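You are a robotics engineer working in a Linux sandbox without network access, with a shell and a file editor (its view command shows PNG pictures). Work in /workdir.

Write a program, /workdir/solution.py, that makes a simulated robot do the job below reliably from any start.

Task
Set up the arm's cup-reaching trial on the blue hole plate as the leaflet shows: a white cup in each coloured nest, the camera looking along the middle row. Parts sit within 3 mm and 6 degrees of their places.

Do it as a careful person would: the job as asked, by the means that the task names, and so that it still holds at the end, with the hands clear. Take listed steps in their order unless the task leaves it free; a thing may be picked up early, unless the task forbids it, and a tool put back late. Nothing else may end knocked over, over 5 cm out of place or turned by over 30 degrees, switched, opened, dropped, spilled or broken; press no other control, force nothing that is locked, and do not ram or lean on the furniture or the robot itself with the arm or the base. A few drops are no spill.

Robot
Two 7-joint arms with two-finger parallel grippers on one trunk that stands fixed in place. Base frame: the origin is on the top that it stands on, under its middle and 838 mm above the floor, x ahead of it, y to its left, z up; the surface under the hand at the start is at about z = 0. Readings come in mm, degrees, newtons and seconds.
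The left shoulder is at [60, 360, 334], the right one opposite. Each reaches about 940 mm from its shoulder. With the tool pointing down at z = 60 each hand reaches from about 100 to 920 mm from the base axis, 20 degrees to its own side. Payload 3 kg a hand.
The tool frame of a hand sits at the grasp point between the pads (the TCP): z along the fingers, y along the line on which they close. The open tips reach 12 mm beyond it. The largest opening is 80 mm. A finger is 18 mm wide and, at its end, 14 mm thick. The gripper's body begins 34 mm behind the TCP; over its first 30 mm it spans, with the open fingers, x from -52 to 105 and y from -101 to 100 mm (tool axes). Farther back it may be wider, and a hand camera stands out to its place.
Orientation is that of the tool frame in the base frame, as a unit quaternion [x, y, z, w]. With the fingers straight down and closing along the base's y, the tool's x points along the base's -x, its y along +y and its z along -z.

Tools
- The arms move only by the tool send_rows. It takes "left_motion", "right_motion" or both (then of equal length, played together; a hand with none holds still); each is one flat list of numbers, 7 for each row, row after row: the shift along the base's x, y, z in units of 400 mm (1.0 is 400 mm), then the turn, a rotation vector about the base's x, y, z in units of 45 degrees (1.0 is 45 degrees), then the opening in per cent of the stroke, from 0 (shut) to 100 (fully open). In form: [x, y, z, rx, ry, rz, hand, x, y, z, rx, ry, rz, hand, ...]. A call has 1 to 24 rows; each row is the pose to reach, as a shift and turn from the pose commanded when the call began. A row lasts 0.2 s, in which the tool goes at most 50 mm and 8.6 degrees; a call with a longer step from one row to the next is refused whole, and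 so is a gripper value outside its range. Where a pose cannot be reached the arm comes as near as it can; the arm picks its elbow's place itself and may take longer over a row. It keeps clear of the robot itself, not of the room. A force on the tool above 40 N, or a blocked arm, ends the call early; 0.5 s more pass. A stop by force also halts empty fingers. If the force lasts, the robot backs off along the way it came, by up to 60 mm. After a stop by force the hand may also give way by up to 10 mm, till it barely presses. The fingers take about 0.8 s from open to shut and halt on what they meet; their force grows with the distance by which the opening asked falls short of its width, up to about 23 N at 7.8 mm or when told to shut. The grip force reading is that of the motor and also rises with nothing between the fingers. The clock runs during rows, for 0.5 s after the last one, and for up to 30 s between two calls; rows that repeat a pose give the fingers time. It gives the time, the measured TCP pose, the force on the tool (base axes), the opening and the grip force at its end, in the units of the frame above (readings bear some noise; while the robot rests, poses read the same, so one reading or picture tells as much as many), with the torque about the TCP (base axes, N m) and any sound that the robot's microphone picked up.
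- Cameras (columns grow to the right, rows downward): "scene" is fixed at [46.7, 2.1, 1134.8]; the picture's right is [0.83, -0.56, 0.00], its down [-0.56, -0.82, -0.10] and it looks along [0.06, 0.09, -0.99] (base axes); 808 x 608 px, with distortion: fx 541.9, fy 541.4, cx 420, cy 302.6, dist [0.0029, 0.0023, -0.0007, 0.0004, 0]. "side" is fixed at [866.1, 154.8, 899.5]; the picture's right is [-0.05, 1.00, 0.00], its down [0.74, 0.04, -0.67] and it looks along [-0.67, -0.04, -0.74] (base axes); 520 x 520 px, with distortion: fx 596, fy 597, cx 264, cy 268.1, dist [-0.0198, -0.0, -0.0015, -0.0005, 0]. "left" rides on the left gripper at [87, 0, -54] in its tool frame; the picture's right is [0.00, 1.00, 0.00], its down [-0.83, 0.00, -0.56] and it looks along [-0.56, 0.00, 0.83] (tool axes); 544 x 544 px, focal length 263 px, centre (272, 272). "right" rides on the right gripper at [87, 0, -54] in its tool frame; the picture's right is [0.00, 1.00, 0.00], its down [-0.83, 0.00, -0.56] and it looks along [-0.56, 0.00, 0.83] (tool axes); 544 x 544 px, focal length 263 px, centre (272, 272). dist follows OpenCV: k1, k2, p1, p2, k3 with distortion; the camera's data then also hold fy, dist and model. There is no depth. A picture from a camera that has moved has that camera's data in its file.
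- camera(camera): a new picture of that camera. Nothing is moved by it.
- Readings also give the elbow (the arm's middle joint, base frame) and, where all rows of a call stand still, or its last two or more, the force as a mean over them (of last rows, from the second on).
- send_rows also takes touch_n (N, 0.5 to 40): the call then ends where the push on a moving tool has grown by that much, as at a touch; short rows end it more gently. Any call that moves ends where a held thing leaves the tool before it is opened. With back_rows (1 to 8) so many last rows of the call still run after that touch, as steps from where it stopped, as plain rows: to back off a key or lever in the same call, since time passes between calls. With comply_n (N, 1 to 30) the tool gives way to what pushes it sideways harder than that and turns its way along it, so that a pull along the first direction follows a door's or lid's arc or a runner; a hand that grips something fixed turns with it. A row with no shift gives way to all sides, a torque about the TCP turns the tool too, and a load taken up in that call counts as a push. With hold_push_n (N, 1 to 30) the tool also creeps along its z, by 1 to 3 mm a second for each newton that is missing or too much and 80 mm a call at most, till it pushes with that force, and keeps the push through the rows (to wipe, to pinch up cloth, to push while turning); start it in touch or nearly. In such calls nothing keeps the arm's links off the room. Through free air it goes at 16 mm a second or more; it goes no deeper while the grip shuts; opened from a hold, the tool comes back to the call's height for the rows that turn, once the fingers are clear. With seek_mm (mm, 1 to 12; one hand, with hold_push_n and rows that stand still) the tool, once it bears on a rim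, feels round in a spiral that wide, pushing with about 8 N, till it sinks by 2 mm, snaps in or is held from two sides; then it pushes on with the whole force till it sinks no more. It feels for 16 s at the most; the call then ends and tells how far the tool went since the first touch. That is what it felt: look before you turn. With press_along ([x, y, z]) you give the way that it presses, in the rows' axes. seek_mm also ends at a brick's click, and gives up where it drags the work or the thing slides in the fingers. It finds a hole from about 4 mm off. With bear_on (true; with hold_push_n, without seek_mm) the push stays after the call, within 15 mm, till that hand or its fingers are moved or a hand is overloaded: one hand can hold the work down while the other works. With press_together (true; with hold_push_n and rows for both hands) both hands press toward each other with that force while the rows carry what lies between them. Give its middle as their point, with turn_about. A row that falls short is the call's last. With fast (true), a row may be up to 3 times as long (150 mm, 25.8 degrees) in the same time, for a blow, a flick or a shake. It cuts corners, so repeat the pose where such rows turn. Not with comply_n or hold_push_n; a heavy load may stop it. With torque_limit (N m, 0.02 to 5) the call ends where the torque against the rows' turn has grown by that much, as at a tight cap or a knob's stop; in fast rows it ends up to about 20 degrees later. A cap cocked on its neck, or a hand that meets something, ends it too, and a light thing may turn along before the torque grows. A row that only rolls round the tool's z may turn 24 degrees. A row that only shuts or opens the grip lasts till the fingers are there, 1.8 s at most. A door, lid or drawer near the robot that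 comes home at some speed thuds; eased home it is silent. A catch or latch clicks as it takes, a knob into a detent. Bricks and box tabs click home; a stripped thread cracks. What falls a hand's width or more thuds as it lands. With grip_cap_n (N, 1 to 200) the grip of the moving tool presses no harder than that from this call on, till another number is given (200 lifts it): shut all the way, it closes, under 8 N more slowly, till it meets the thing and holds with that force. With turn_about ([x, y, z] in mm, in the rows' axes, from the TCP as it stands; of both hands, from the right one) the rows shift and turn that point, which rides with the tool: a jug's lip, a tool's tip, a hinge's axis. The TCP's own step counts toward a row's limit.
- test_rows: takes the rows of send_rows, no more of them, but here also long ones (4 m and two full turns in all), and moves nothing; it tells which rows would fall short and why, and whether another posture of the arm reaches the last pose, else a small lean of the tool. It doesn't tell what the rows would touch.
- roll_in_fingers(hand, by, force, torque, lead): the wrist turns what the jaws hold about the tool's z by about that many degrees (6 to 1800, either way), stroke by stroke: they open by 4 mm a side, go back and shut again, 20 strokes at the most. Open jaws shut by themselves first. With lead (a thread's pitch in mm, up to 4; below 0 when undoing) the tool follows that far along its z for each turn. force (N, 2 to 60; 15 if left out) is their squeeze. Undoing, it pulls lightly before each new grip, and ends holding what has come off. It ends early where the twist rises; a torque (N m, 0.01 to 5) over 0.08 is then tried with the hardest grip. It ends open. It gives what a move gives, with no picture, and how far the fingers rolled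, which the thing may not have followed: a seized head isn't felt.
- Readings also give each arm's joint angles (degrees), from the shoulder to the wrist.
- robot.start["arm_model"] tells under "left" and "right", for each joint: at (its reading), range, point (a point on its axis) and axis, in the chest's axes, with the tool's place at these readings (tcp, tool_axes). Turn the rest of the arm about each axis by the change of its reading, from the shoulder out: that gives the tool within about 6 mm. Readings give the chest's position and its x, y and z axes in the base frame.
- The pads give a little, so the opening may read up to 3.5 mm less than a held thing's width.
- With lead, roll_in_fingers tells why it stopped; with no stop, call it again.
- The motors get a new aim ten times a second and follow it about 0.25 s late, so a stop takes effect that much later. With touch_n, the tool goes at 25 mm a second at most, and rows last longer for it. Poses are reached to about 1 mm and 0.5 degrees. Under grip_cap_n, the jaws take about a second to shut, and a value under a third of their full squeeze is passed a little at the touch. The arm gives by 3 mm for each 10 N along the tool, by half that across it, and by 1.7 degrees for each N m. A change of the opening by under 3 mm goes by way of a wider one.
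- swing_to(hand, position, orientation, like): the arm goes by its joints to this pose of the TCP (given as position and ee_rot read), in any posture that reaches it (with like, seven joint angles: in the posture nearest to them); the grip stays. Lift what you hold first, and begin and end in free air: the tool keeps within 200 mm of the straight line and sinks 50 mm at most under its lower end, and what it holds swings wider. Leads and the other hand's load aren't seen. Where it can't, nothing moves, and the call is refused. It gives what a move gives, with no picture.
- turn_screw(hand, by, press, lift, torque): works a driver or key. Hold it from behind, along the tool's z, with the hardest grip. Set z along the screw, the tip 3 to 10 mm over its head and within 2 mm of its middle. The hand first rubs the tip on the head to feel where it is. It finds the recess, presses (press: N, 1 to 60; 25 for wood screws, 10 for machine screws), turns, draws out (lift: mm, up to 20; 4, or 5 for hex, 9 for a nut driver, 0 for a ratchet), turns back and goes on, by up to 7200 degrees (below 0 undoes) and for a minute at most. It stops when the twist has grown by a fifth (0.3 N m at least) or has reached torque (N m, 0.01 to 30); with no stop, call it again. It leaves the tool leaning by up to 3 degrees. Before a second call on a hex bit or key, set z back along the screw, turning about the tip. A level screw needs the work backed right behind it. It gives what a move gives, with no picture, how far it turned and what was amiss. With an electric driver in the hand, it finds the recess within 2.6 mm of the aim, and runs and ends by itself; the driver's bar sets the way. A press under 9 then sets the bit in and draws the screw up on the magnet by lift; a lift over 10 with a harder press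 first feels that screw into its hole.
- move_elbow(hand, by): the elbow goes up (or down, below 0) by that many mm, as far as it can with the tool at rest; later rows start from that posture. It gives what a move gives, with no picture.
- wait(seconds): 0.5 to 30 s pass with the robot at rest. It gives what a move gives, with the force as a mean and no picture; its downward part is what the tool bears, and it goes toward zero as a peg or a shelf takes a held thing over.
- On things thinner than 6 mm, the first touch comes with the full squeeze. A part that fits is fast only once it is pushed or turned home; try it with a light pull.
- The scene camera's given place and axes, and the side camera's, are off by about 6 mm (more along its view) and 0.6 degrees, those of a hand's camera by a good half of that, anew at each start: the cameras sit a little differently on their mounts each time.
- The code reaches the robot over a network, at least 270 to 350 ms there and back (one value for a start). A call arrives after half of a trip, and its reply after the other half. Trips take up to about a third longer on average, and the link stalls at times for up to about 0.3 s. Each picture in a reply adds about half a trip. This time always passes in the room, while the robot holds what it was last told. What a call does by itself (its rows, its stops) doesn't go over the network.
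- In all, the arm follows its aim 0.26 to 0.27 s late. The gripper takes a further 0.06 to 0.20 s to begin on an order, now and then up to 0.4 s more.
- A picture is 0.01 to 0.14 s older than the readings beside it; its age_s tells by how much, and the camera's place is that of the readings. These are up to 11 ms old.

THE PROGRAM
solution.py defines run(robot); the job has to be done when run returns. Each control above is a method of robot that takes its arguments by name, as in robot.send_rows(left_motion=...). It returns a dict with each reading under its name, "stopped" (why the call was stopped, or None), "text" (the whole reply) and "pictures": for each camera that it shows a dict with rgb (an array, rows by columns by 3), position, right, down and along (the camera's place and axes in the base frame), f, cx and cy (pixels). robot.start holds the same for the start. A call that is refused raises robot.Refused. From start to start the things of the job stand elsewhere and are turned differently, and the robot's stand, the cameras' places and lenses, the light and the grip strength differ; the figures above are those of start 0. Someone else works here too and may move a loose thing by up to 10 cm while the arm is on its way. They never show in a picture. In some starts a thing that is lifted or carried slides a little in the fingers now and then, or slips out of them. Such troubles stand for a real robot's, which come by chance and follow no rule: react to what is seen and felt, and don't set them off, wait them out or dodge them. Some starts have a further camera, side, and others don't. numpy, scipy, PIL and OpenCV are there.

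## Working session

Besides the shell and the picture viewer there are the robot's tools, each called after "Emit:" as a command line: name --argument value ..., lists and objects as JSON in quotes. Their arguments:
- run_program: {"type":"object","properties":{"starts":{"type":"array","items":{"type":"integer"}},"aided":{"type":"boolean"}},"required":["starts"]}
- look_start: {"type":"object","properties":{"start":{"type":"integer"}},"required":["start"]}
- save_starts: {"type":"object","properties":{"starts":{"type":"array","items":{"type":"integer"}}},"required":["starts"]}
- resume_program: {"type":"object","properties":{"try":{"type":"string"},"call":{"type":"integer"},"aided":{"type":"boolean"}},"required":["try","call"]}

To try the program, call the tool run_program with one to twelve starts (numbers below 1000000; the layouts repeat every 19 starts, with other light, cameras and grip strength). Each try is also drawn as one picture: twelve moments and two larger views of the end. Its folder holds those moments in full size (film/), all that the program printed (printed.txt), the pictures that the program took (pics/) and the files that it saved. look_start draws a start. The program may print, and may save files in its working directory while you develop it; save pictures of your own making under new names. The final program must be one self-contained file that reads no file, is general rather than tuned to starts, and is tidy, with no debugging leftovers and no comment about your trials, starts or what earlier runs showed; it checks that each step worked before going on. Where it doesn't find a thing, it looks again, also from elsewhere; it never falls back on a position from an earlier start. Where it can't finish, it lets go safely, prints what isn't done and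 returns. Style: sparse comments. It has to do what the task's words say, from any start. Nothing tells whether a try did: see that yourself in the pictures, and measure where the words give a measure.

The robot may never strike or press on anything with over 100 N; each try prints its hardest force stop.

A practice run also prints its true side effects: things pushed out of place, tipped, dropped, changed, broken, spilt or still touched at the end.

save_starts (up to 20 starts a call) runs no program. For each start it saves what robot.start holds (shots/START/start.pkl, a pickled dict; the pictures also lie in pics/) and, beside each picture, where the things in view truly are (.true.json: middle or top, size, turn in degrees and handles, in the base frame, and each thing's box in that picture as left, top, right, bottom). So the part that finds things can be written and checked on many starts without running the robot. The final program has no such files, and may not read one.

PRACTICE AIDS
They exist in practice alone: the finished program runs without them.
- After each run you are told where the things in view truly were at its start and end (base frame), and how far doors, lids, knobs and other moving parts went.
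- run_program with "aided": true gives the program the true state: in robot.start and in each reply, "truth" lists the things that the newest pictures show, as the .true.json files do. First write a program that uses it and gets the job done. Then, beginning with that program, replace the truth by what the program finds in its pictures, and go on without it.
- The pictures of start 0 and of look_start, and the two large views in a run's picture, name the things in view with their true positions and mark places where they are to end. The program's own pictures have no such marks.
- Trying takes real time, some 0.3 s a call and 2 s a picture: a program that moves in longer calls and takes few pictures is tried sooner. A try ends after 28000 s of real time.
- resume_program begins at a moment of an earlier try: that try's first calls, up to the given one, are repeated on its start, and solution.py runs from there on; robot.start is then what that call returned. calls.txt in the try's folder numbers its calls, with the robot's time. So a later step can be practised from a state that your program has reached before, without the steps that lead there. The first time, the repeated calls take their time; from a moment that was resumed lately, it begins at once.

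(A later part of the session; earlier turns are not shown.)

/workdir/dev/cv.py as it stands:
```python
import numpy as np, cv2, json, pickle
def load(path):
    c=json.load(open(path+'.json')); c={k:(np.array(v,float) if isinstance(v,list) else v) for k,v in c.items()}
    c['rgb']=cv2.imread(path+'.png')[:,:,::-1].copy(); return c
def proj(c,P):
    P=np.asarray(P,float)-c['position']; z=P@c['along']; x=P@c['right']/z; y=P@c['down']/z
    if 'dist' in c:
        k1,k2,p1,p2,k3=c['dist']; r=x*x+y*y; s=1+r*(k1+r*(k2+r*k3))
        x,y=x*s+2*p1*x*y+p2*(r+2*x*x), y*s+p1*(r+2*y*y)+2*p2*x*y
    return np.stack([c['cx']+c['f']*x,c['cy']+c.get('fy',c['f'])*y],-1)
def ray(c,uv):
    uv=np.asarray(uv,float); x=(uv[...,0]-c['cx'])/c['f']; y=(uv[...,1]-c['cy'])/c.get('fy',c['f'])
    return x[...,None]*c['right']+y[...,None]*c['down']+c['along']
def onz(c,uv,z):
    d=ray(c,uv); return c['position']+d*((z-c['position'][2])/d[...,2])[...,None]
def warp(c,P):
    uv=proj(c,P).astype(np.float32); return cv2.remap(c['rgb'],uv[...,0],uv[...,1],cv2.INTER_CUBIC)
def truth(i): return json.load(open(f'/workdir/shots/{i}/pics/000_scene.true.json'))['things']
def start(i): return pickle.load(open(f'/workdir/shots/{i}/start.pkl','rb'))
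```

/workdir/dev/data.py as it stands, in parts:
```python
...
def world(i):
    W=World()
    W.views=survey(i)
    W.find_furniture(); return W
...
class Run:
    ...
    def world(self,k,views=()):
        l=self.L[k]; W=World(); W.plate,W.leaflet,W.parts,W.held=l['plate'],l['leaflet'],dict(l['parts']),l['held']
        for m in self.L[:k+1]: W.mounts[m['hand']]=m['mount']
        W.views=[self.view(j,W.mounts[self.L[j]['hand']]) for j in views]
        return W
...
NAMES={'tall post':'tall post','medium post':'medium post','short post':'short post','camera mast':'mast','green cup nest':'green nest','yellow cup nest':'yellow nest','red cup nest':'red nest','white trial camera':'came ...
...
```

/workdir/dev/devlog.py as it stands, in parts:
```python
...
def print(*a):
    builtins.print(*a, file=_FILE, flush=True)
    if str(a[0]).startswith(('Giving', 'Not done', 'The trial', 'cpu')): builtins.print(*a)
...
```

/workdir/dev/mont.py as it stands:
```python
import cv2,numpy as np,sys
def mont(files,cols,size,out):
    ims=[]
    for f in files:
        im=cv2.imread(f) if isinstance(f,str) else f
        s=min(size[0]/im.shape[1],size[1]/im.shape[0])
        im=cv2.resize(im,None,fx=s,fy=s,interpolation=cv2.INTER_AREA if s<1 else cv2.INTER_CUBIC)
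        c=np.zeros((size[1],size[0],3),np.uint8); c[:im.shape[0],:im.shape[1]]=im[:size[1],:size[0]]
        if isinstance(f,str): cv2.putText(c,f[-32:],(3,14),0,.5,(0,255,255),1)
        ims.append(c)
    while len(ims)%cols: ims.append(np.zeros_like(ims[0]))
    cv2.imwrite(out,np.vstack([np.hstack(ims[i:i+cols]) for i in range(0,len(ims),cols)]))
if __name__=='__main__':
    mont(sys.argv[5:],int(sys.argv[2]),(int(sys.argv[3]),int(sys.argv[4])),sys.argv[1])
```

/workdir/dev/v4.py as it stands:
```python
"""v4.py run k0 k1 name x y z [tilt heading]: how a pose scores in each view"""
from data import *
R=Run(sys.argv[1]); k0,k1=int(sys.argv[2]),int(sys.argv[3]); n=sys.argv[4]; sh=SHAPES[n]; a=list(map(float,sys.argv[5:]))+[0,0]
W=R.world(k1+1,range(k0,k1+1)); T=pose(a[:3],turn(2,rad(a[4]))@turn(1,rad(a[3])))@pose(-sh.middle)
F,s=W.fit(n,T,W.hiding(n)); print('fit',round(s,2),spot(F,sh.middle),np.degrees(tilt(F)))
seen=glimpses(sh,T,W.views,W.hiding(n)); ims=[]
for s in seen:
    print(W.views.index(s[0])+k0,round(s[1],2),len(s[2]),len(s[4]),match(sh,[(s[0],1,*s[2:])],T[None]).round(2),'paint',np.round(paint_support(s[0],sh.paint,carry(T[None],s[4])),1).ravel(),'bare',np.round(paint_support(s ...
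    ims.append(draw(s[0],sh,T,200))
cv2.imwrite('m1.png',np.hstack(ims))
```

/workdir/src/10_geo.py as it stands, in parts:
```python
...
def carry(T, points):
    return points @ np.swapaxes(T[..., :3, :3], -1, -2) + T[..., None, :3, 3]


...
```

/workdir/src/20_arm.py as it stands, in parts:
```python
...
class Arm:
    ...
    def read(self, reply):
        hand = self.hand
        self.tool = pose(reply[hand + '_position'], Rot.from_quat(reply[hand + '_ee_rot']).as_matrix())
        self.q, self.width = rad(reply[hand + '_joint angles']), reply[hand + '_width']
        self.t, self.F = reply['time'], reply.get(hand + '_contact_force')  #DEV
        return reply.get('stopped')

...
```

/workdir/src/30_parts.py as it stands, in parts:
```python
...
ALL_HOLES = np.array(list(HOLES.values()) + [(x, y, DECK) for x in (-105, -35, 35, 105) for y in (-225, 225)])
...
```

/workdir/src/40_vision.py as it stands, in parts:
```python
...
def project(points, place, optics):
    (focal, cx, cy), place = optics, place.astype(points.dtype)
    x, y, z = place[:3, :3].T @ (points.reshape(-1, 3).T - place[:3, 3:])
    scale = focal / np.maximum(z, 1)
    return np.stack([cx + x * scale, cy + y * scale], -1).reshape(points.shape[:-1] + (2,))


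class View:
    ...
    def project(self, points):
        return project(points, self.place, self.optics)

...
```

View /workdir/dev/m1.png

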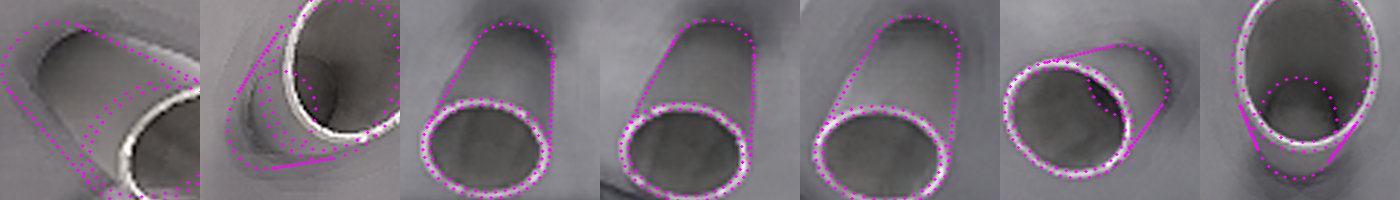

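```bash
cd /workdir/dev; export OMP_NUM_THREADS=1 OPENBLAS_NUM_THREADS=1
grep "picture" ../runs/017_start14/log.txt | awk 'NR<=12 || NR%20==0' | cut -c1-100; ls ../runs/017_start14/pics | head -8; cat ../runs/017_start14/pics/$(ls ../runs/017_start14/pics | grep "right.json" | sed -n 3p) | tr -d ' \n'; echo
python3 - <<'E'
from data import *
R=Run('017_start14'); W=R.world(9,range(9)); ims=[]
for k in (2,3):
    v=W.views[k]; im=v.rgb[:,:,::-1].copy()
    for t in R.L[k]['truth']:
        if t['name'] in NAMES:
            if 'cup' in t['name']: print(k,t['name'],t['centre'],t['tilt'])
            u=v.project(np.array([t['centre']],float))[0]; cv2.drawMarker(im,tuple(np.int32(u)),(255,0,255),0,8)
    for u in v.project(carry(W.plate,ALL_HOLES)): cv2.drawMarker(im,tuple(np.int32(u)),(0,255,0),0,6)
    ims.append(cv2.resize(im,None,fx=1.4,fy=1.4))
cv2.imwrite('m1.png',np.hstack(ims))
E
```

```text
   picture 0 None [0. 0. 0.]
   picture 1 None [0. 0. 0.]
   picture 2 None [0. 0. 0.]
   picture 3 None [0. 0. 0.]
   picture 4 None [0. 0. 0.]
   picture 5 None [0. 0. 0.]
   picture 6 None [0. 0. 0.]
   picture 7 None [0. 0. 0.]
   picture 8 None [0. 0. 0.]
   picture 9 [310.23  10.01   0.  ] [-0.4 -0.2 -7.2]
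   picture 10 [310.25  10.04   0.  ] [-0.6 -0.4 -7.2]
   picture 11 [310.25  10.04   0.  ] [-0.6 -0.4 -7.2]
   picture 19 [310.24   9.99   0.  ] [-2.6 -0.5  7.7]
   picture 39 [310.25   9.96   0.  ] [-2.7 -1.   7.8]
   picture 59 [310.21   9.91   0.  ] [-1.6 -0.6 -7.4]
   picture 79 [310.2    9.91   0.  ] [-2.9 -0.8  7.8]
   picture 99 [310.19   9.99   0.  ] [-2.9 -0.8  7.8]
   picture 119 [310.18   9.96   0.  ] [-3.  -0.8  7.8]
   picture 139 [310.19   9.96   0.  ] [-3.  -0.8  7.8]
000_left.json
000_left.png
000_right.json
000_right.png
000_scene.json
000_scene.png
000_side.json
000_side.png
{"position":[381.2,-336.4,379.3],"right":[-0.984,-0.1784,-0.0027],"down":[-0.171,0.9391,0.298],"along":[-0.0506,0.2937,-0.9545],"f":263.0,"cx":272.0,"cy":272.0,"age_s":0.037}
2 red cup nest [425.0, -62.0, 15.0] 0
2 white trial cup [418.0, 356.0, 25.0] 0
2 yellow cup nest [263.0, 305.0, 15.0] 0
2 white trial cup [332.0, 388.0, 25.0] 0
2 green cup nest [132.0, -131.0, 15.0] 0
2 white trial cup [48.0, 205.0, 25.0] 0
3 red cup nest [425.0, -62.0, 15.0] 0
3 white trial cup [418.0, 356.0, 25.0] 0
3 yellow cup nest [263.0, 305.0, 15.0] 0
3 white trial cup [332.0, 388.0, 25.0] 0
3 green cup nest [132.0, -131.0, 15.0] 0
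3 white trial cup [48.0, 205.0, 25.0] 0
```

View /workdir/dev/m1.png

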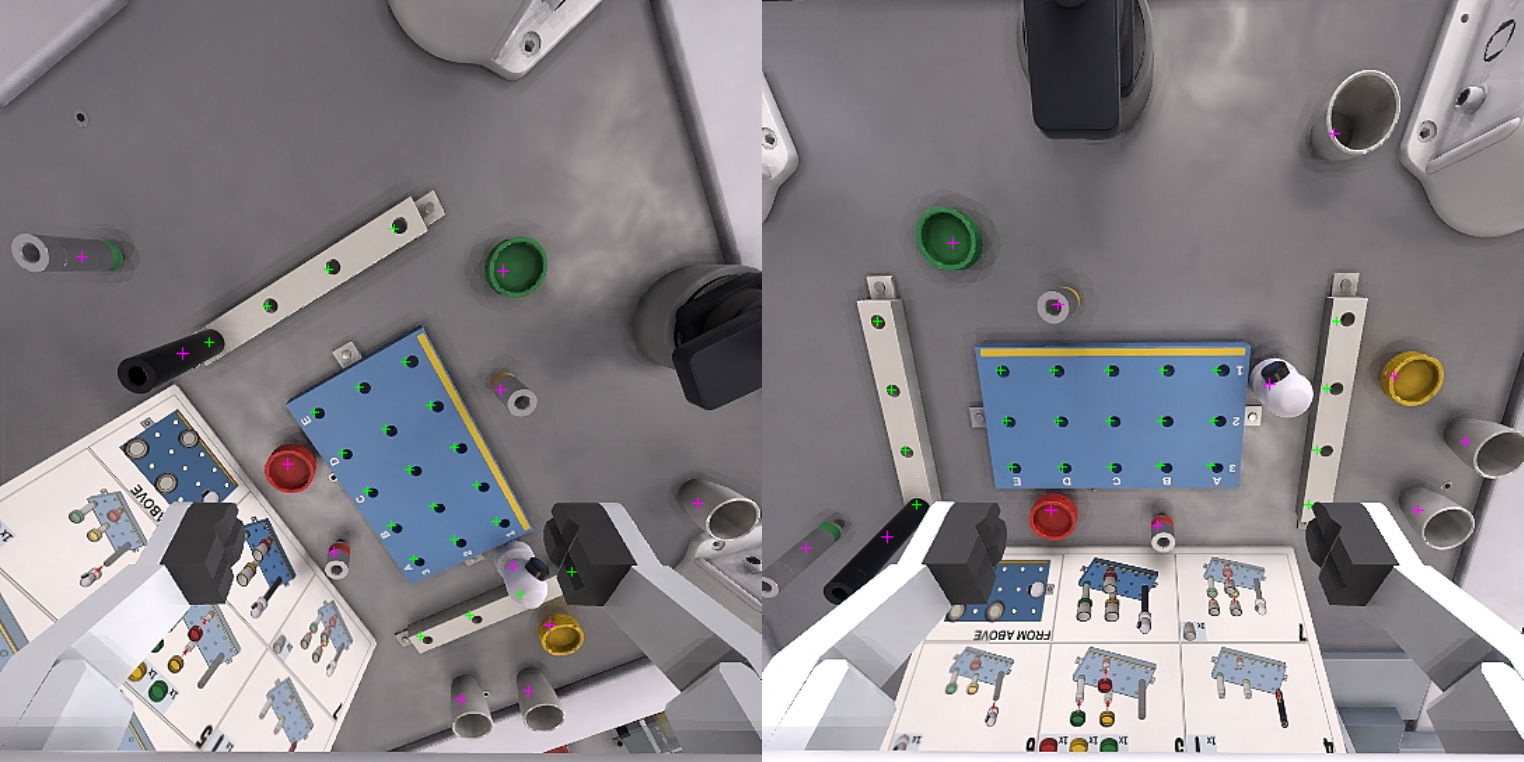

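```bash
cd /workdir/dev; export OMP_NUM_THREADS=1 OPENBLAS_NUM_THREADS=1
python3 - <<'E'
s=open('data.py').read()
s=s.replace("for m in self.L[:k+1]: W.mounts[m['hand']]=m['mount']","for m in self.L[:k:-1]+self.L[:k+1]:\n            if m['plate'] is not None: W.mounts[m['hand']]=m['mount']")
open('data.py','w').write(s)
E
python3 v4.py 017_start14 0 8 "cup 3" 48 205 25
```

```text
fit 0.37 [ 43.23 208.73  28.93] 11.77161725240787
2 0.35 123 32 [0.42] paint [26. 32.] bare [0. 0.]
3 0.69 131 17 [0.38] paint [13.9 17. ] bare [0. 0.]
4 0.38 123 31 [0.39] paint [20.8 30.4] bare [0. 0.]
5 0.35 123 32 [0.32] paint [16.1 29.9] bare [0. 0.]
6 0.33 123 34 [0.15] paint [17.7 27. ] bare [0. 0.]
7 0.56 128 25 [0.32] paint [15.7 25. ] bare [0. 0.]
8 0.71 132 5 [0.37] paint [5. 5.] bare [0. 0.]
```

View /workdir/dev/m1.png

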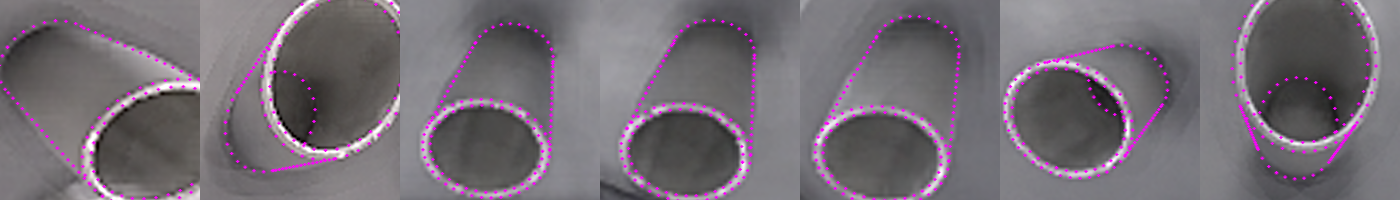

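```bash
cd /workdir/dev; export OMP_NUM_THREADS=1 OPENBLAS_NUM_THREADS=1
python3 v4.py 017_start13 30 39 "medium post" 365 10 38.5; cp m1.png m2.png; python3 v4.py 017_start15 12 21 "medium post" 75 -41 34.5; python3 - <<'E'
import cv2,numpy as np
a,b=cv2.imread('m2.png'),cv2.imread('m1.png'); w=max(a.shape[1],b.shape[1]); p=lambda x:np.pad(x,((0,0),(0,w-x.shape[1]),(0,0)))
cv2.imwrite('m1.png',np.vstack([p(a),p(b)]))
E
grep -B8 "not where expected: medium post" ../runs/017_start1[35]/log.txt | grep "track\|picture" | cut -c1-110
```

```text
fit 0.34 [365.47   9.81  38.5 ] 0.0
30 1 86 3 [0.11] paint [0. 3.] bare [ 0. 36.]
31 0.87 98 0 [0.33] paint [0. 0.] bare [ 0. 12.]
32 0.52 97 5 [0.35] paint [3.  3.7] bare [0.  6.3]
33 0.31 94 6 [0.2] paint [1.3 2. ] bare [0.1 8.1]
34 0.47 94 6 [0.31] paint [3.6 6. ] bare [ 0.4 38. ]
35 0.64 95 5 [0.35] paint [3.7 5. ] bare [ 1.4 36. ]
36 0.77 97 3 [0.15] paint [0. 3.] bare [ 0. 31.]
37 0.46 94 4 [0.38] paint [2.4 4. ] bare [ 0. 39.]
38 0.61 96 5 [0.33] paint [2.7 5. ] bare [ 0.2 35. ]
39 0.67 99 6 [0.38] paint [4.1 6. ] bare [ 0.8 34. ]
fit 0.44 [ 75.24 -41.12  34.5 ] 0.0
12 1 42 0 [0.29] paint [0. 0.] bare [0. 9.]
13 0.42 88 6 [0.46] paint [4. 6.] bare [ 0.1 35. ]
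16 0.36 69 6 [0.31] paint [1. 2.] bare [ 0.2 18. ]
17 0.61 62 5 [0.44] paint [4. 5.] bare [ 0.9 22. ]
18 0.44 101 5 [0.44] paint [3.5 5. ] bare [ 0.4 39. ]
20 0.66 97 4 [0.33] paint [2.3 4. ] bare [ 0. 34.]
21 0.83 66 3 [0.3] paint [1.2 3. ] bare [ 0. 19.]
../runs/017_start13/log.txt-   picture 30 [310.1    9.75   0.  ] [ 2.4 -0.3 -0.9]
../runs/017_start13/log.txt-   track camera 0.61 [-0.1  0.4  0. ] 
../runs/017_start13/log.txt-   track yellow nest 0.61 [0.1 0.  0. ] 
../runs/017_start13/log.txt-   track red nest 0.63 [ 0.   0.5 -0. ] 
../runs/017_start13/log.txt-   track medium post 0.12 [0.3 0.  0. ] 
../runs/017_start13/log.txt-   track mast 0.65 [0.1 0.5 0. ] <--
../runs/017_start13/log.txt-   track short post 0.52 [-0.  -0.6  0. ] 
../runs/017_start15/log.txt-   picture 12 [310.17   9.95   0.  ] [ 0.1  1.4 -4.6]
../runs/017_start15/log.txt-   track camera 0.45 [0.7 0.6 0. ] 
../runs/017_start15/log.txt-   track cup 3 0.59 [ 0.8 -0.3  0. ] 
../runs/017_start15/log.txt-   track medium post 0.29 [0.1 0.  0. ] <--
../runs/017_start15/log.txt-   track red nest 0.62 [0.6 0.2 0. ] 
```

View /workdir/dev/m1.png

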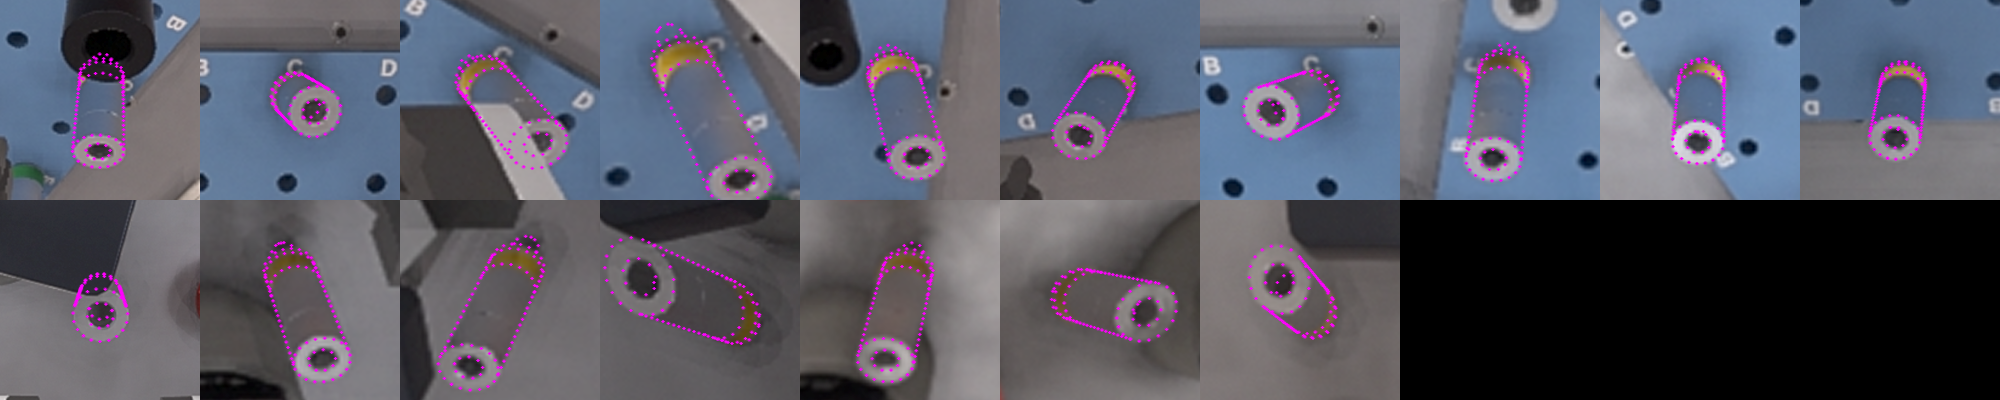

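```bash
cd /workdir; ls; ls dev src; wc -l src/*.py
```

```text
data
dev
pics
runs
shots
solution.py
src
start0
dev:
build.sh
cal0.py
cov.pkl
cv.py
data.py
devlog.py
drophook.py
drops.sh
ed.py
ex.py
ex2.py
exlib.py
kin.py
m1.png
m2.png
m3.png
m4.png
mock.py
mont.py
ortho.py
s.sh
s2.sh
selfcol.py
sim.py
t1.py
t10.py
t11.py
t12.py
t13.py
t14.py
t15.py
t2.py
t3.py
t4.py
t5.py
t6.py
t7.py
t8.py
t9.py
u1.py
u10.py
u11.py
u12.py
u2.py
u3.py
u4.py
u5.py
u6.py
u7.py
u8.py
u9.py
v1.py
v2.py
v3.py
v4.py
w0.pkl
w1.pkl
w10.pkl
w11.pkl
w12.pkl
w13.pkl
w14.pkl
w15.pkl
w16.pkl
w17.pkl
w18.pkl
w2.pkl
w3.pkl
w4.pkl
w5.pkl
w6.pkl
w7.pkl
w8.pkl
w9.pkl

src:
10_geo.py
20_arm.py
30_parts.py
40_vision.py
45_fit.py
50_world.py
60_plan.py
70_job.py
  213 src/10_geo.py
  175 src/20_arm.py
  146 src/30_parts.py
  146 src/40_vision.py
  153 src/45_fit.py
  242 src/50_world.py
  182 src/60_plan.py
  415 src/70_job.py
 1672 total
```

```bash
cd /workdir; cat src/10_geo.py src/20_arm.py
```

```text
"""Builds the cup-reaching trial on the hole plate, step by step as the leaflet shows. Units: mm, radians."""
import collections
import contextlib
import functools
import heapq
import itertools

import cv2
import numpy as np
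from scipy.optimize import least_squares
from scipy.spatial.transform import Rotation as Rot

rad = np.radians
UP = np.array([0., 0., 1.])


def unit(v):
    return v / (np.linalg.norm(v, axis=-1, keepdims=True) + 1e-12)


def turn(axis, angle):
    angle = np.asarray(angle, float)
    R = np.zeros(angle.shape + (3, 3))
    i, j = (axis + 1) % 3, (axis + 2) % 3
    R[..., axis, axis] = 1
    R[..., i, i] = R[..., j, j] = np.cos(angle)
    R[..., j, i] = np.sin(angle)
    R[..., i, j] = -np.sin(angle)
    return R


def pose(p=(0, 0, 0), R=np.eye(3)):
    p = np.asarray(p, float)
    T = np.zeros(np.broadcast_shapes(p.shape[:-1], R.shape[:-2]) + (4, 4))
    T[..., :3, :3], T[..., :3, 3], T[..., 3, 3] = R, p, 1
    return T


def spin(axis, angle):
    return pose(R=turn(axis, angle))


def carry(T, points):
    return points @ np.swapaxes(T[..., :3, :3], -1, -2) + T[..., None, :3, 3]


def spot(T, point):
    return T[..., :3, :3] @ np.asarray(point, float) + T[..., :3, 3]


def raised(T, height):
    return pose(np.multiply.outer(height, UP)) @ T


def backed(T, distance):
    return T @ pose(np.multiply.outer(distance, -UP))


def gap(A, B):
    return B[:3, 3] - A[:3, 3], Rot.from_matrix(B[:3, :3] @ A[:3, :3].T).as_rotvec()


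def blend(A, B, shares):
    shift, twist = gap(A, B)
    return pose(A[:3, 3] + np.outer(shares, shift), Rot.from_rotvec(np.outer(shares, twist)).as_matrix() @ A[:3, :3])


def tilt(T):
    return np.arccos(np.clip(T[..., 2, 2], -1, 1))


def pointing_down(yaw, pitch=0.):
    return turn(2, yaw) @ turn(1, np.pi - np.asarray(pitch))


def box(low, high, T=np.eye(4)):
    return T @ pose(np.add(low, high) / 2), np.subtract(high, low) / 2


def rod(radius, z0, z1, T=np.eye(4)):
    return T @ pose((0, 0, (z0 + z1) / 2)), np.array([radius, (z1 - z0) / 2])


def ball(radius, centre):
    return pose(centre), np.array([radius])


def distance(solids, points, within=100.):
    """Signed distance from each point to the nearest box, rod or ball, exact up to `within`."""
    flat = np.ascontiguousarray(points.reshape(-1, 3).T, np.float32)
    best = np.full(flat.shape[1], within, np.float32)
    low, high = flat.min(1), flat.max(1)
    for T, half in solids:
        if np.linalg.norm(np.clip(T[:3, 3], low, high) - T[:3, 3]) > np.linalg.norm(half) + within:
            continue
        local = np.abs(T[:3, :3].T.astype(np.float32) @ (flat - T[:3, 3:].astype(np.float32)))
        if len(half) < 3:
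            round_axes = 4 - len(half)
            local = np.vstack([np.sqrt((local[:round_axes] ** 2).sum(0)), local[round_axes:]])
        local -= half[:, None].astype(np.float32)
        np.minimum(best, np.sqrt((np.maximum(local, 0) ** 2).sum(0)) + np.minimum(local.max(0), 0), out=best)
    return best.reshape(points.shape[:-1])


# ---------------------------------------------------------------- the robot's build

SIDE = {'left': 1, 'right': -1}
OTHER = {'left': 'right', 'right': 'left'}
PARKED = rad([-22, -33, 0, 118, 0, 95, -22])
LOW = rad([-164, -99, -164, 38, -164, -33, -209])
HIGH = rad([164, 99, 164, 174, 164, 179, 119])
LINKS = np.array([(0, 0, 0), (0, 0, 316), (82.5, 0, 0), (-82.5, 0, 384), (0, 0, 0), (-88, 0, 0), (0, 0, 207)])
LINK_BALLS = {
    1: [(0, -68, 0, 62), (0, 0, 0, 62), (0, 68, 0, 62), (0, 35, 70, 62), (0, 0, 130, 60)],
    2: [(0, 0, -130, 60), (25, 20, -70, 60), (82.5, 55, 0, 58), (82.5, 0, 0, 58), (82.5, -55, 0, 58)],
    3: [(-45, -30, 45, 60), (-82.5, 0, 105, 60)],
    4: [(0, 0, -225, 58), (0, 35, -185, 48), (0, 72, -135, 36), (0, 82, -90, 36), (0, 78, -45, 44), (0, 72, 0, 56)],
    5: [(0, 10, 0, 52), (-45, 5, 0, 48), (-88, 0, -55, 48), (-88, 0, -10, 48), (-88, 0, 30, 46)],
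}
ARM_RADII = np.concatenate([np.array(balls, float)[:, 3] for balls in LINK_BALLS.values()])
UPPER_ARM, FREE_ARM, FOREARM, WRIST = slice(0, 7), slice(5, None), slice(12, None), slice(16, None)
PALM = np.array(
    [(x, y, -46, 12) for x in (-9, 9) for y in np.linspace(-88, 88, 13)]
    + [(0, y, -78, 27) for y in np.linspace(-76, 76, 7)]
    + [(-41, y, z, 13) for y in (-6, 6) for z in (-56, -76)]
    + [(95, 0, -68, 23), (70, 0, -80, 10), (50, 0, -88, 10), (0, 0, -112, 40), (0, 0, -142, 46)]
    + [(0, y, -128, 30) for y in (-66, 66)])
FINGER = np.array([(x, y, z, 3) for x in (-6, 0, 6) for y in (3, 11.5) for z in (-4, 2.5, 9)]
                  + [(x, y, z, r) for x in (-4, 4) for y, z, r in ((15, -13, 6), (19, -21, 7), (21, -29, 7))])
FINGER_OUTLINES = [np.array([(x, y, z) for x in (-10, 10) for y, z in corners], float) for corners in (
    [(-1, 13), (15, 13), (19, -9), (-1, -9)], [(3, -8), (19, -8), (30, -28), (30, -40), (6, -40)])]
PALM_OUTLINE = np.array([(20, y, z) for y in (-110, 110) for z in (-30, -60)], float)
HAND_CAMERA = pose((87, 0, -54), np.array([[0, -.827, -.562], [1, 0, 0], [0, -.562, .827]]))
TRUNK = [rod(56, 0, 48), box((-105, -29, 45), (82, 29, 96)), rod(26, 0, 900, pose((-10, 0, 90), turn(1, -.19)))]


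def hand_balls(width):
    finger = FINGER + (0, width / 2, 0, 0)
    return np.vstack([finger, finger * (1, -1, 1, 1), PALM])


def shoulder(hand):
    return np.array([60., 360 * SIDE[hand], 334])


def pedestal(hand):
    foot = pose(shoulder(hand) * (1, 1, 0))
    return [rod(62, 0, 300, foot), rod(76, 0, 60, foot), box((-155, -82, 0), (0, 82, 80), foot)]


def frames(hand, q):
    """The frame after each joint, and the tool's."""
    p, R, out = np.zeros(q.shape[:-1] + (3,)) + shoulder(hand), np.eye(3), []
    for k in range(7):
        R = R @ (turn(1, q[..., k]) if k % 2 else turn(2, -SIDE[hand] * q[..., k]))
        out.append(pose(p, R))
        p = p + R @ LINKS[k]
    return out + [pose(p, R)]


def arm_centres(hand, links):
    mirror = (1, -SIDE[hand], 1)
    return np.concatenate([carry(links[k], np.array(balls)[:, :3] * mirror) for k, balls in LINK_BALLS.items()], -2)


def limit_room(q):
    return np.minimum(q - LOW, HIGH - q).min(-1)


def postures(hand, T):
    """Joint angles that give this tool pose, sampled along the last joint."""
    s = -SIDE[hand]
    q7 = np.linspace(LOW[6], HIGH[6], 132)
    F = T[:3, :3] @ turn(2, -s * q7)
    d = T[:3, 3] - 207 * F[..., 2] + 88 * F[..., 0] - shoulder(hand)
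    e = np.einsum('nij,ni->nj', F, d)
    u, v = np.hypot(82.5, 316), np.hypot(82.5, 384)
    with np.errstate(invalid='ignore'):
        q4 = np.arccos(((d * d).sum(-1) - u * u - v * v) / (2 * u * v)) + np.arcsin(82.5 / u) + np.arcsin(82.5 / v)
        a = 82.5 * np.cos(q4) - 316 * np.sin(q4) - 82.5
        b = 82.5 * np.sin(q4) + 316 * np.cos(q4) + 384
        first = np.arcsin(-e[:, 1] / a)
    out = []
    for q5 in (first, np.pi - first):
        q6 = np.arctan2(a * np.cos(q5), b) - np.arctan2(e[:, 0], e[:, 2])
        M = F @ turn(1, -q6) @ turn(2, -q5) @ turn(1, -q4)
        for flip in (1, -1):
            q1 = np.arctan2(flip * M[:, 1, 2], flip * M[:, 0, 2])
            q2 = flip * np.arccos(np.clip(M[:, 2, 2], -1, 1))
            q3 = np.arctan2(flip * M[:, 2, 1], -flip * M[:, 2, 0])
            out.append(np.stack([s * q1, q2, s * q3, q4, s * q5, q6, q7], -1))
    middle = (LOW + HIGH) / 2
    q = (np.vstack(out) - middle + np.pi) % (2 * np.pi) - np.pi + middle
    return q[limit_room(q) > rad(2)]


def follow(hand, q, path):
    """The postures that the controller goes through along a path of tool poses, from each posture in q."""
    out = []
    for T in path:
        for _ in range(2):
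            links = frames(hand, q)
            tool = links[7]
            axes = np.stack([links[k][:, :3, 1] if k % 2 else -SIDE[hand] * links[k][:, :3, 2] for k in range(7)], 1)
            levers = tool[:, None, :3, 3] - np.stack([link[:, :3, 3] for link in links[:7]], 1)
            J = np.concatenate([np.cross(axes, levers), 300 * axes], 2)
            twist = np.cross(tool[:, :3, :3], T[:3, :3], axisa=1, axisb=0).sum(1) / 2
            error = np.concatenate([T[:3, 3] - tool[:, :3, 3], 300 * twist], 1)
            q = q + (J @ np.linalg.solve(np.swapaxes(J, 1, 2) @ J + 4 * np.eye(6), error[..., None]))[..., 0]
        out.append(np.where(np.linalg.norm(error, axis=1, keepdims=True) < 4, q, LOW - 1))
    return np.stack(out, 1)




# ---------------------------------------------------------------- moving an arm

TRANSIT_MARGIN, ARMS_APART = 18., 21.
NO_LOAD = np.zeros((0, 4))


class Trouble(Exception):
    """A move did not go as planned; the caller looks again and tries anew."""


def nearest(centres, radii, others, other_radii):
    apart = np.linalg.norm(centres[..., :, None, :] - others[..., None, :, :], axis=-1)
    return (apart - radii[:, None] - other_radii).min((-1, -2))


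def ball_room(solids, tools, balls, within=100.):
    return (distance(solids, carry(tools, balls[:, :3]), within) - balls[:, 3]).min(-1)


def arm_room(hand, q, solids):
    """Above zero where the arm keeps its margins to the room, to the robot's body and to its joints' ends."""
    links = frames(hand, q)
    centres, palm = arm_centres(hand, links), carry(links[7], PALM[:, :3])
    return np.min([
        (distance(solids, centres[..., FREE_ARM, :]) - ARM_RADII[FREE_ARM]).min(-1) - 10,
        (distance(pedestal(hand), centres[..., FOREARM, :]) - ARM_RADII[FOREARM]).min(-1) - 35,
        ball_room(pedestal(hand), links[7], PALM) - 45,
        ball_room(TRUNK, links[7], PALM) - 10,
        nearest(palm, PALM[:, 3], centres[..., UPPER_ARM, :], ARM_RADII[UPPER_ARM]) - 50,
        nearest(centres[..., WRIST, :], ARM_RADII[WRIST], centres[..., UPPER_ARM, :], ARM_RADII[UPPER_ARM]) - 22,
        10 * (np.degrees(limit_room(q)) - 2)], 0)


def arm_solids(hand, q, margin=0.):
    links = frames(hand, q)
    solids = ([ball(r, c) for r, c in zip(ARM_RADII, arm_centres(hand, links))] + pedestal(hand)
              + [box((-52, -101, -160), (30, 101, -34), links[7]), box((30, -20, -100), (115, 20, -45), links[7]),
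                 box((-10, -65, -34), (10, 65, 12), links[7])])
    return [(T, half + margin) for T, half in solids]


def awkwardness(q):
    cramped = np.clip(1 - np.minimum(q - LOW, HIGH - q) / rad([25, 15, 25, 8, 25, 15, 25]), 0, None)
    return 6 * (cramped ** 2).sum(-1) + .4 * (q[..., [2, 4]] ** 2).sum(-1)


def swing_time(a, b):
    return np.abs(a - b).max(-1) / rad(45) + .2 * np.abs(a - b).sum(-1)


def joint_line(a, b):
    return np.linspace(a, b, 6 + int(np.abs(a - b).sum() / rad(4)))


class Arm:
    def __init__(self, robot, hand):
        self.robot, self.hand = robot, hand
        self.read(robot.start)
        self.aim, self.opening = self.tool, self.width
        self.load = NO_LOAD
        self.rng = np.random.default_rng(0)

    def read(self, reply):
        hand = self.hand
        self.tool = pose(reply[hand + '_position'], Rot.from_quat(reply[hand + '_ee_rot']).as_matrix())
        self.q, self.width = rad(reply[hand + '_joint angles']), reply[hand + '_width']
        self.t, self.F = reply['time'], reply.get(hand + '_contact_force')  #DEV
        return reply.get('stopped')

    def call(self, control, aim, **arguments):
        try:
            stopped = self.read(control(**arguments))
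        except self.robot.Refused as refusal:
            print('REFUSED', np.degrees(self.q).round(), np.round(arguments.get('like', 0)))  #DEV
            raise Trouble(f'the {self.hand} arm refused a move: {refusal}')
        arrived = not stopped and np.linalg.norm(gap(self.tool, aim)[0]) < 7
        self.aim = aim if arrived else self.tool
        print(f"  {self.t:.0f}s {self.hand} {'swing' if 'like' in arguments else 'rows'} {' '.join(k[:5] for k in arguments if 'motion' not in k and k not in ('hand', 'position', 'orientation', 'like'))} at {self.tool[:3, 3].round(1)} off {gap(aim, self.tool)[0].round(1)} {np.degrees(np.linalg.norm(gap(aim, self.tool)[1])):.1f} w {self.width} F {self.F} {stopped and stopped[:60] or ''}")  #DEV
        return arrived

    def send(self, T, shares, **options):
        shift, twist = gap(self.aim, T)
        rows = np.c_[np.outer(shares, shift / 400), np.outer(shares, twist / rad(45)),
                     np.full(len(shares), np.clip(self.opening / .8, 0, 100))]
        return self.call(self.robot.send_rows, T, **{self.hand + '_motion': rows.ravel().tolist()}, **options)

    def slide(self, T, step=22., **options):
        """Moves the tool straight to T and tells whether it got there."""
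        shift, twist = gap(self.aim, T)
        count = int(np.clip(np.ceil(max(np.linalg.norm(shift) / step, np.linalg.norm(twist) / rad(5))), 1, 24))
        share = np.arange(1, count + 1) / count
        return self.send(T, share if 'touch_n' in options else share ** 2 * (3 - 2 * share), **options)

    def settle(self, T, within):
        """Takes out what is left of the aiming error, in small steps."""
        for _ in range(3):
            shift = gap(self.tool, T)[0]
            if np.linalg.norm(shift) < within or not self.send(pose(shift) @ self.aim, [1], touch_n=4):
                break

    def stay(self, rows, **options):
        return self.send(self.aim, np.ones(rows), **options)

    def set_fingers(self, opening, **options):
        self.opening = opening
        self.stay(1, **options)

    def swing(self, goal):
        """Goes along the joint line, in pieces that keep near the straight way."""
        start = self.q
        line = joint_line(start, goal)
        tools = frames(self.hand, line)[7]
        way = tools[:, :3, 3]
        astray = np.linalg.norm(way - np.linspace(way[0], way[-1], len(way)), axis=1).max()
        if astray > 150 or way[:, 2].min() < min(way[0, 2], way[-1, 2]) - 30:
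            self.swing((start + goal) / 2)
            return self.swing(goal)
        T = tools[-1]
        if not self.call(self.robot.swing_to, T, hand=self.hand, position=T[:3, 3].tolist(),
                         orientation=Rot.from_matrix(T[:3, :3]).as_quat().tolist(), like=np.degrees(goal).tolist()):
            raise Trouble(f'the {self.hand} arm was stopped on its way')
        if np.abs(self.q - goal).max() > rad(25):
            raise Trouble(f'the {self.hand} arm took another posture')

    def via_postures(self, goal):
        ends = [self.q, goal]
        vias = [follow(self.hand, q[None], raised(frames(self.hand, q)[7], np.arange(25., 301, 25)))[0, [0, 1, 3, 6, 11]]
                for q in ends]
        mixes = self.rng.uniform(-.1, 1.1, (70, 1)) + self.rng.normal(0, .2, (70, 7))
        high = [np.vstack([q, via])[limit_room(np.vstack([q, via])) > 0][-1] for q, via in zip(ends, vias)]
        spread = high[0] + mixes * (high[1] - high[0]) + self.rng.normal(0, .2, (70, 7))
        return np.vstack(vias + [(vias[0] + vias[1]) / 2, spread])

    def route(self, goal, solids):
        """The quickest chain of clear joint lines to the goal posture, or None."""
        balls = np.vstack([hand_balls(max(self.width, self.opening)), self.load])
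        vias = self.via_postures(goal)
        nodes = np.vstack([self.q, goal, vias[arm_room(self.hand, vias, solids) > 0]])
        tools = frames(self.hand, nodes)[7]
        rooms, bends = ball_room(solids, tools, balls), np.minimum(arm_room(self.hand, nodes, solids), 0)

        def clear(i, j):
            line = joint_line(nodes[i], nodes[j])
            way = frames(self.hand, line)[7]
            need = [rooms[k] - 1 + .1 * np.linalg.norm(way[:, :3, 3] - tools[k, :3, 3], axis=1) for k in (0, 1)]
            return ((ball_room(solids, way, balls) > np.minimum(np.minimum(*need), TRANSIT_MARGIN)).all()
                    and arm_room(self.hand, line, solids).min() > min(bends[i], bends[j]) - 3)

        reached, queue = {}, [(0., 0., 0, 0)]
        while queue and 1 not in reached:
            _, cost, i, parent = heapq.heappop(queue)
            if i in reached or (i and not clear(parent, i)):
                continue
            reached[i] = reached.get(parent, []) + [nodes[i]]
            for j in range(1, len(nodes)):
                if j not in reached and (j == 1 or rooms[j] > min(rooms[:2].min(), TRANSIT_MARGIN)):
                    total = cost + 1.5 + swing_time(nodes[i], nodes[j]) + np.linalg.norm(gap(tools[i], tools[j])[0]) / 200
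                    heapq.heappush(queue, (total + swing_time(nodes[j], goal), total, j, i))
        return reached[1][1:] if 1 in reached else None

    def travel(self, goal, solids):
        for _ in range(3):
            chain = self.route(goal, solids)
            if chain:
                for q in chain:
                    self.swing(q)
                return
        raise Trouble(f'no clear way for the {self.hand} arm')

    def best_posture(self, T, solids):
        Q = postures(self.hand, T)
        Q = Q[arm_room(self.hand, Q, solids) > 0] if len(Q) else Q
        return Q[np.argmin(awkwardness(Q) + swing_time(Q, self.q))] if len(Q) else None
```

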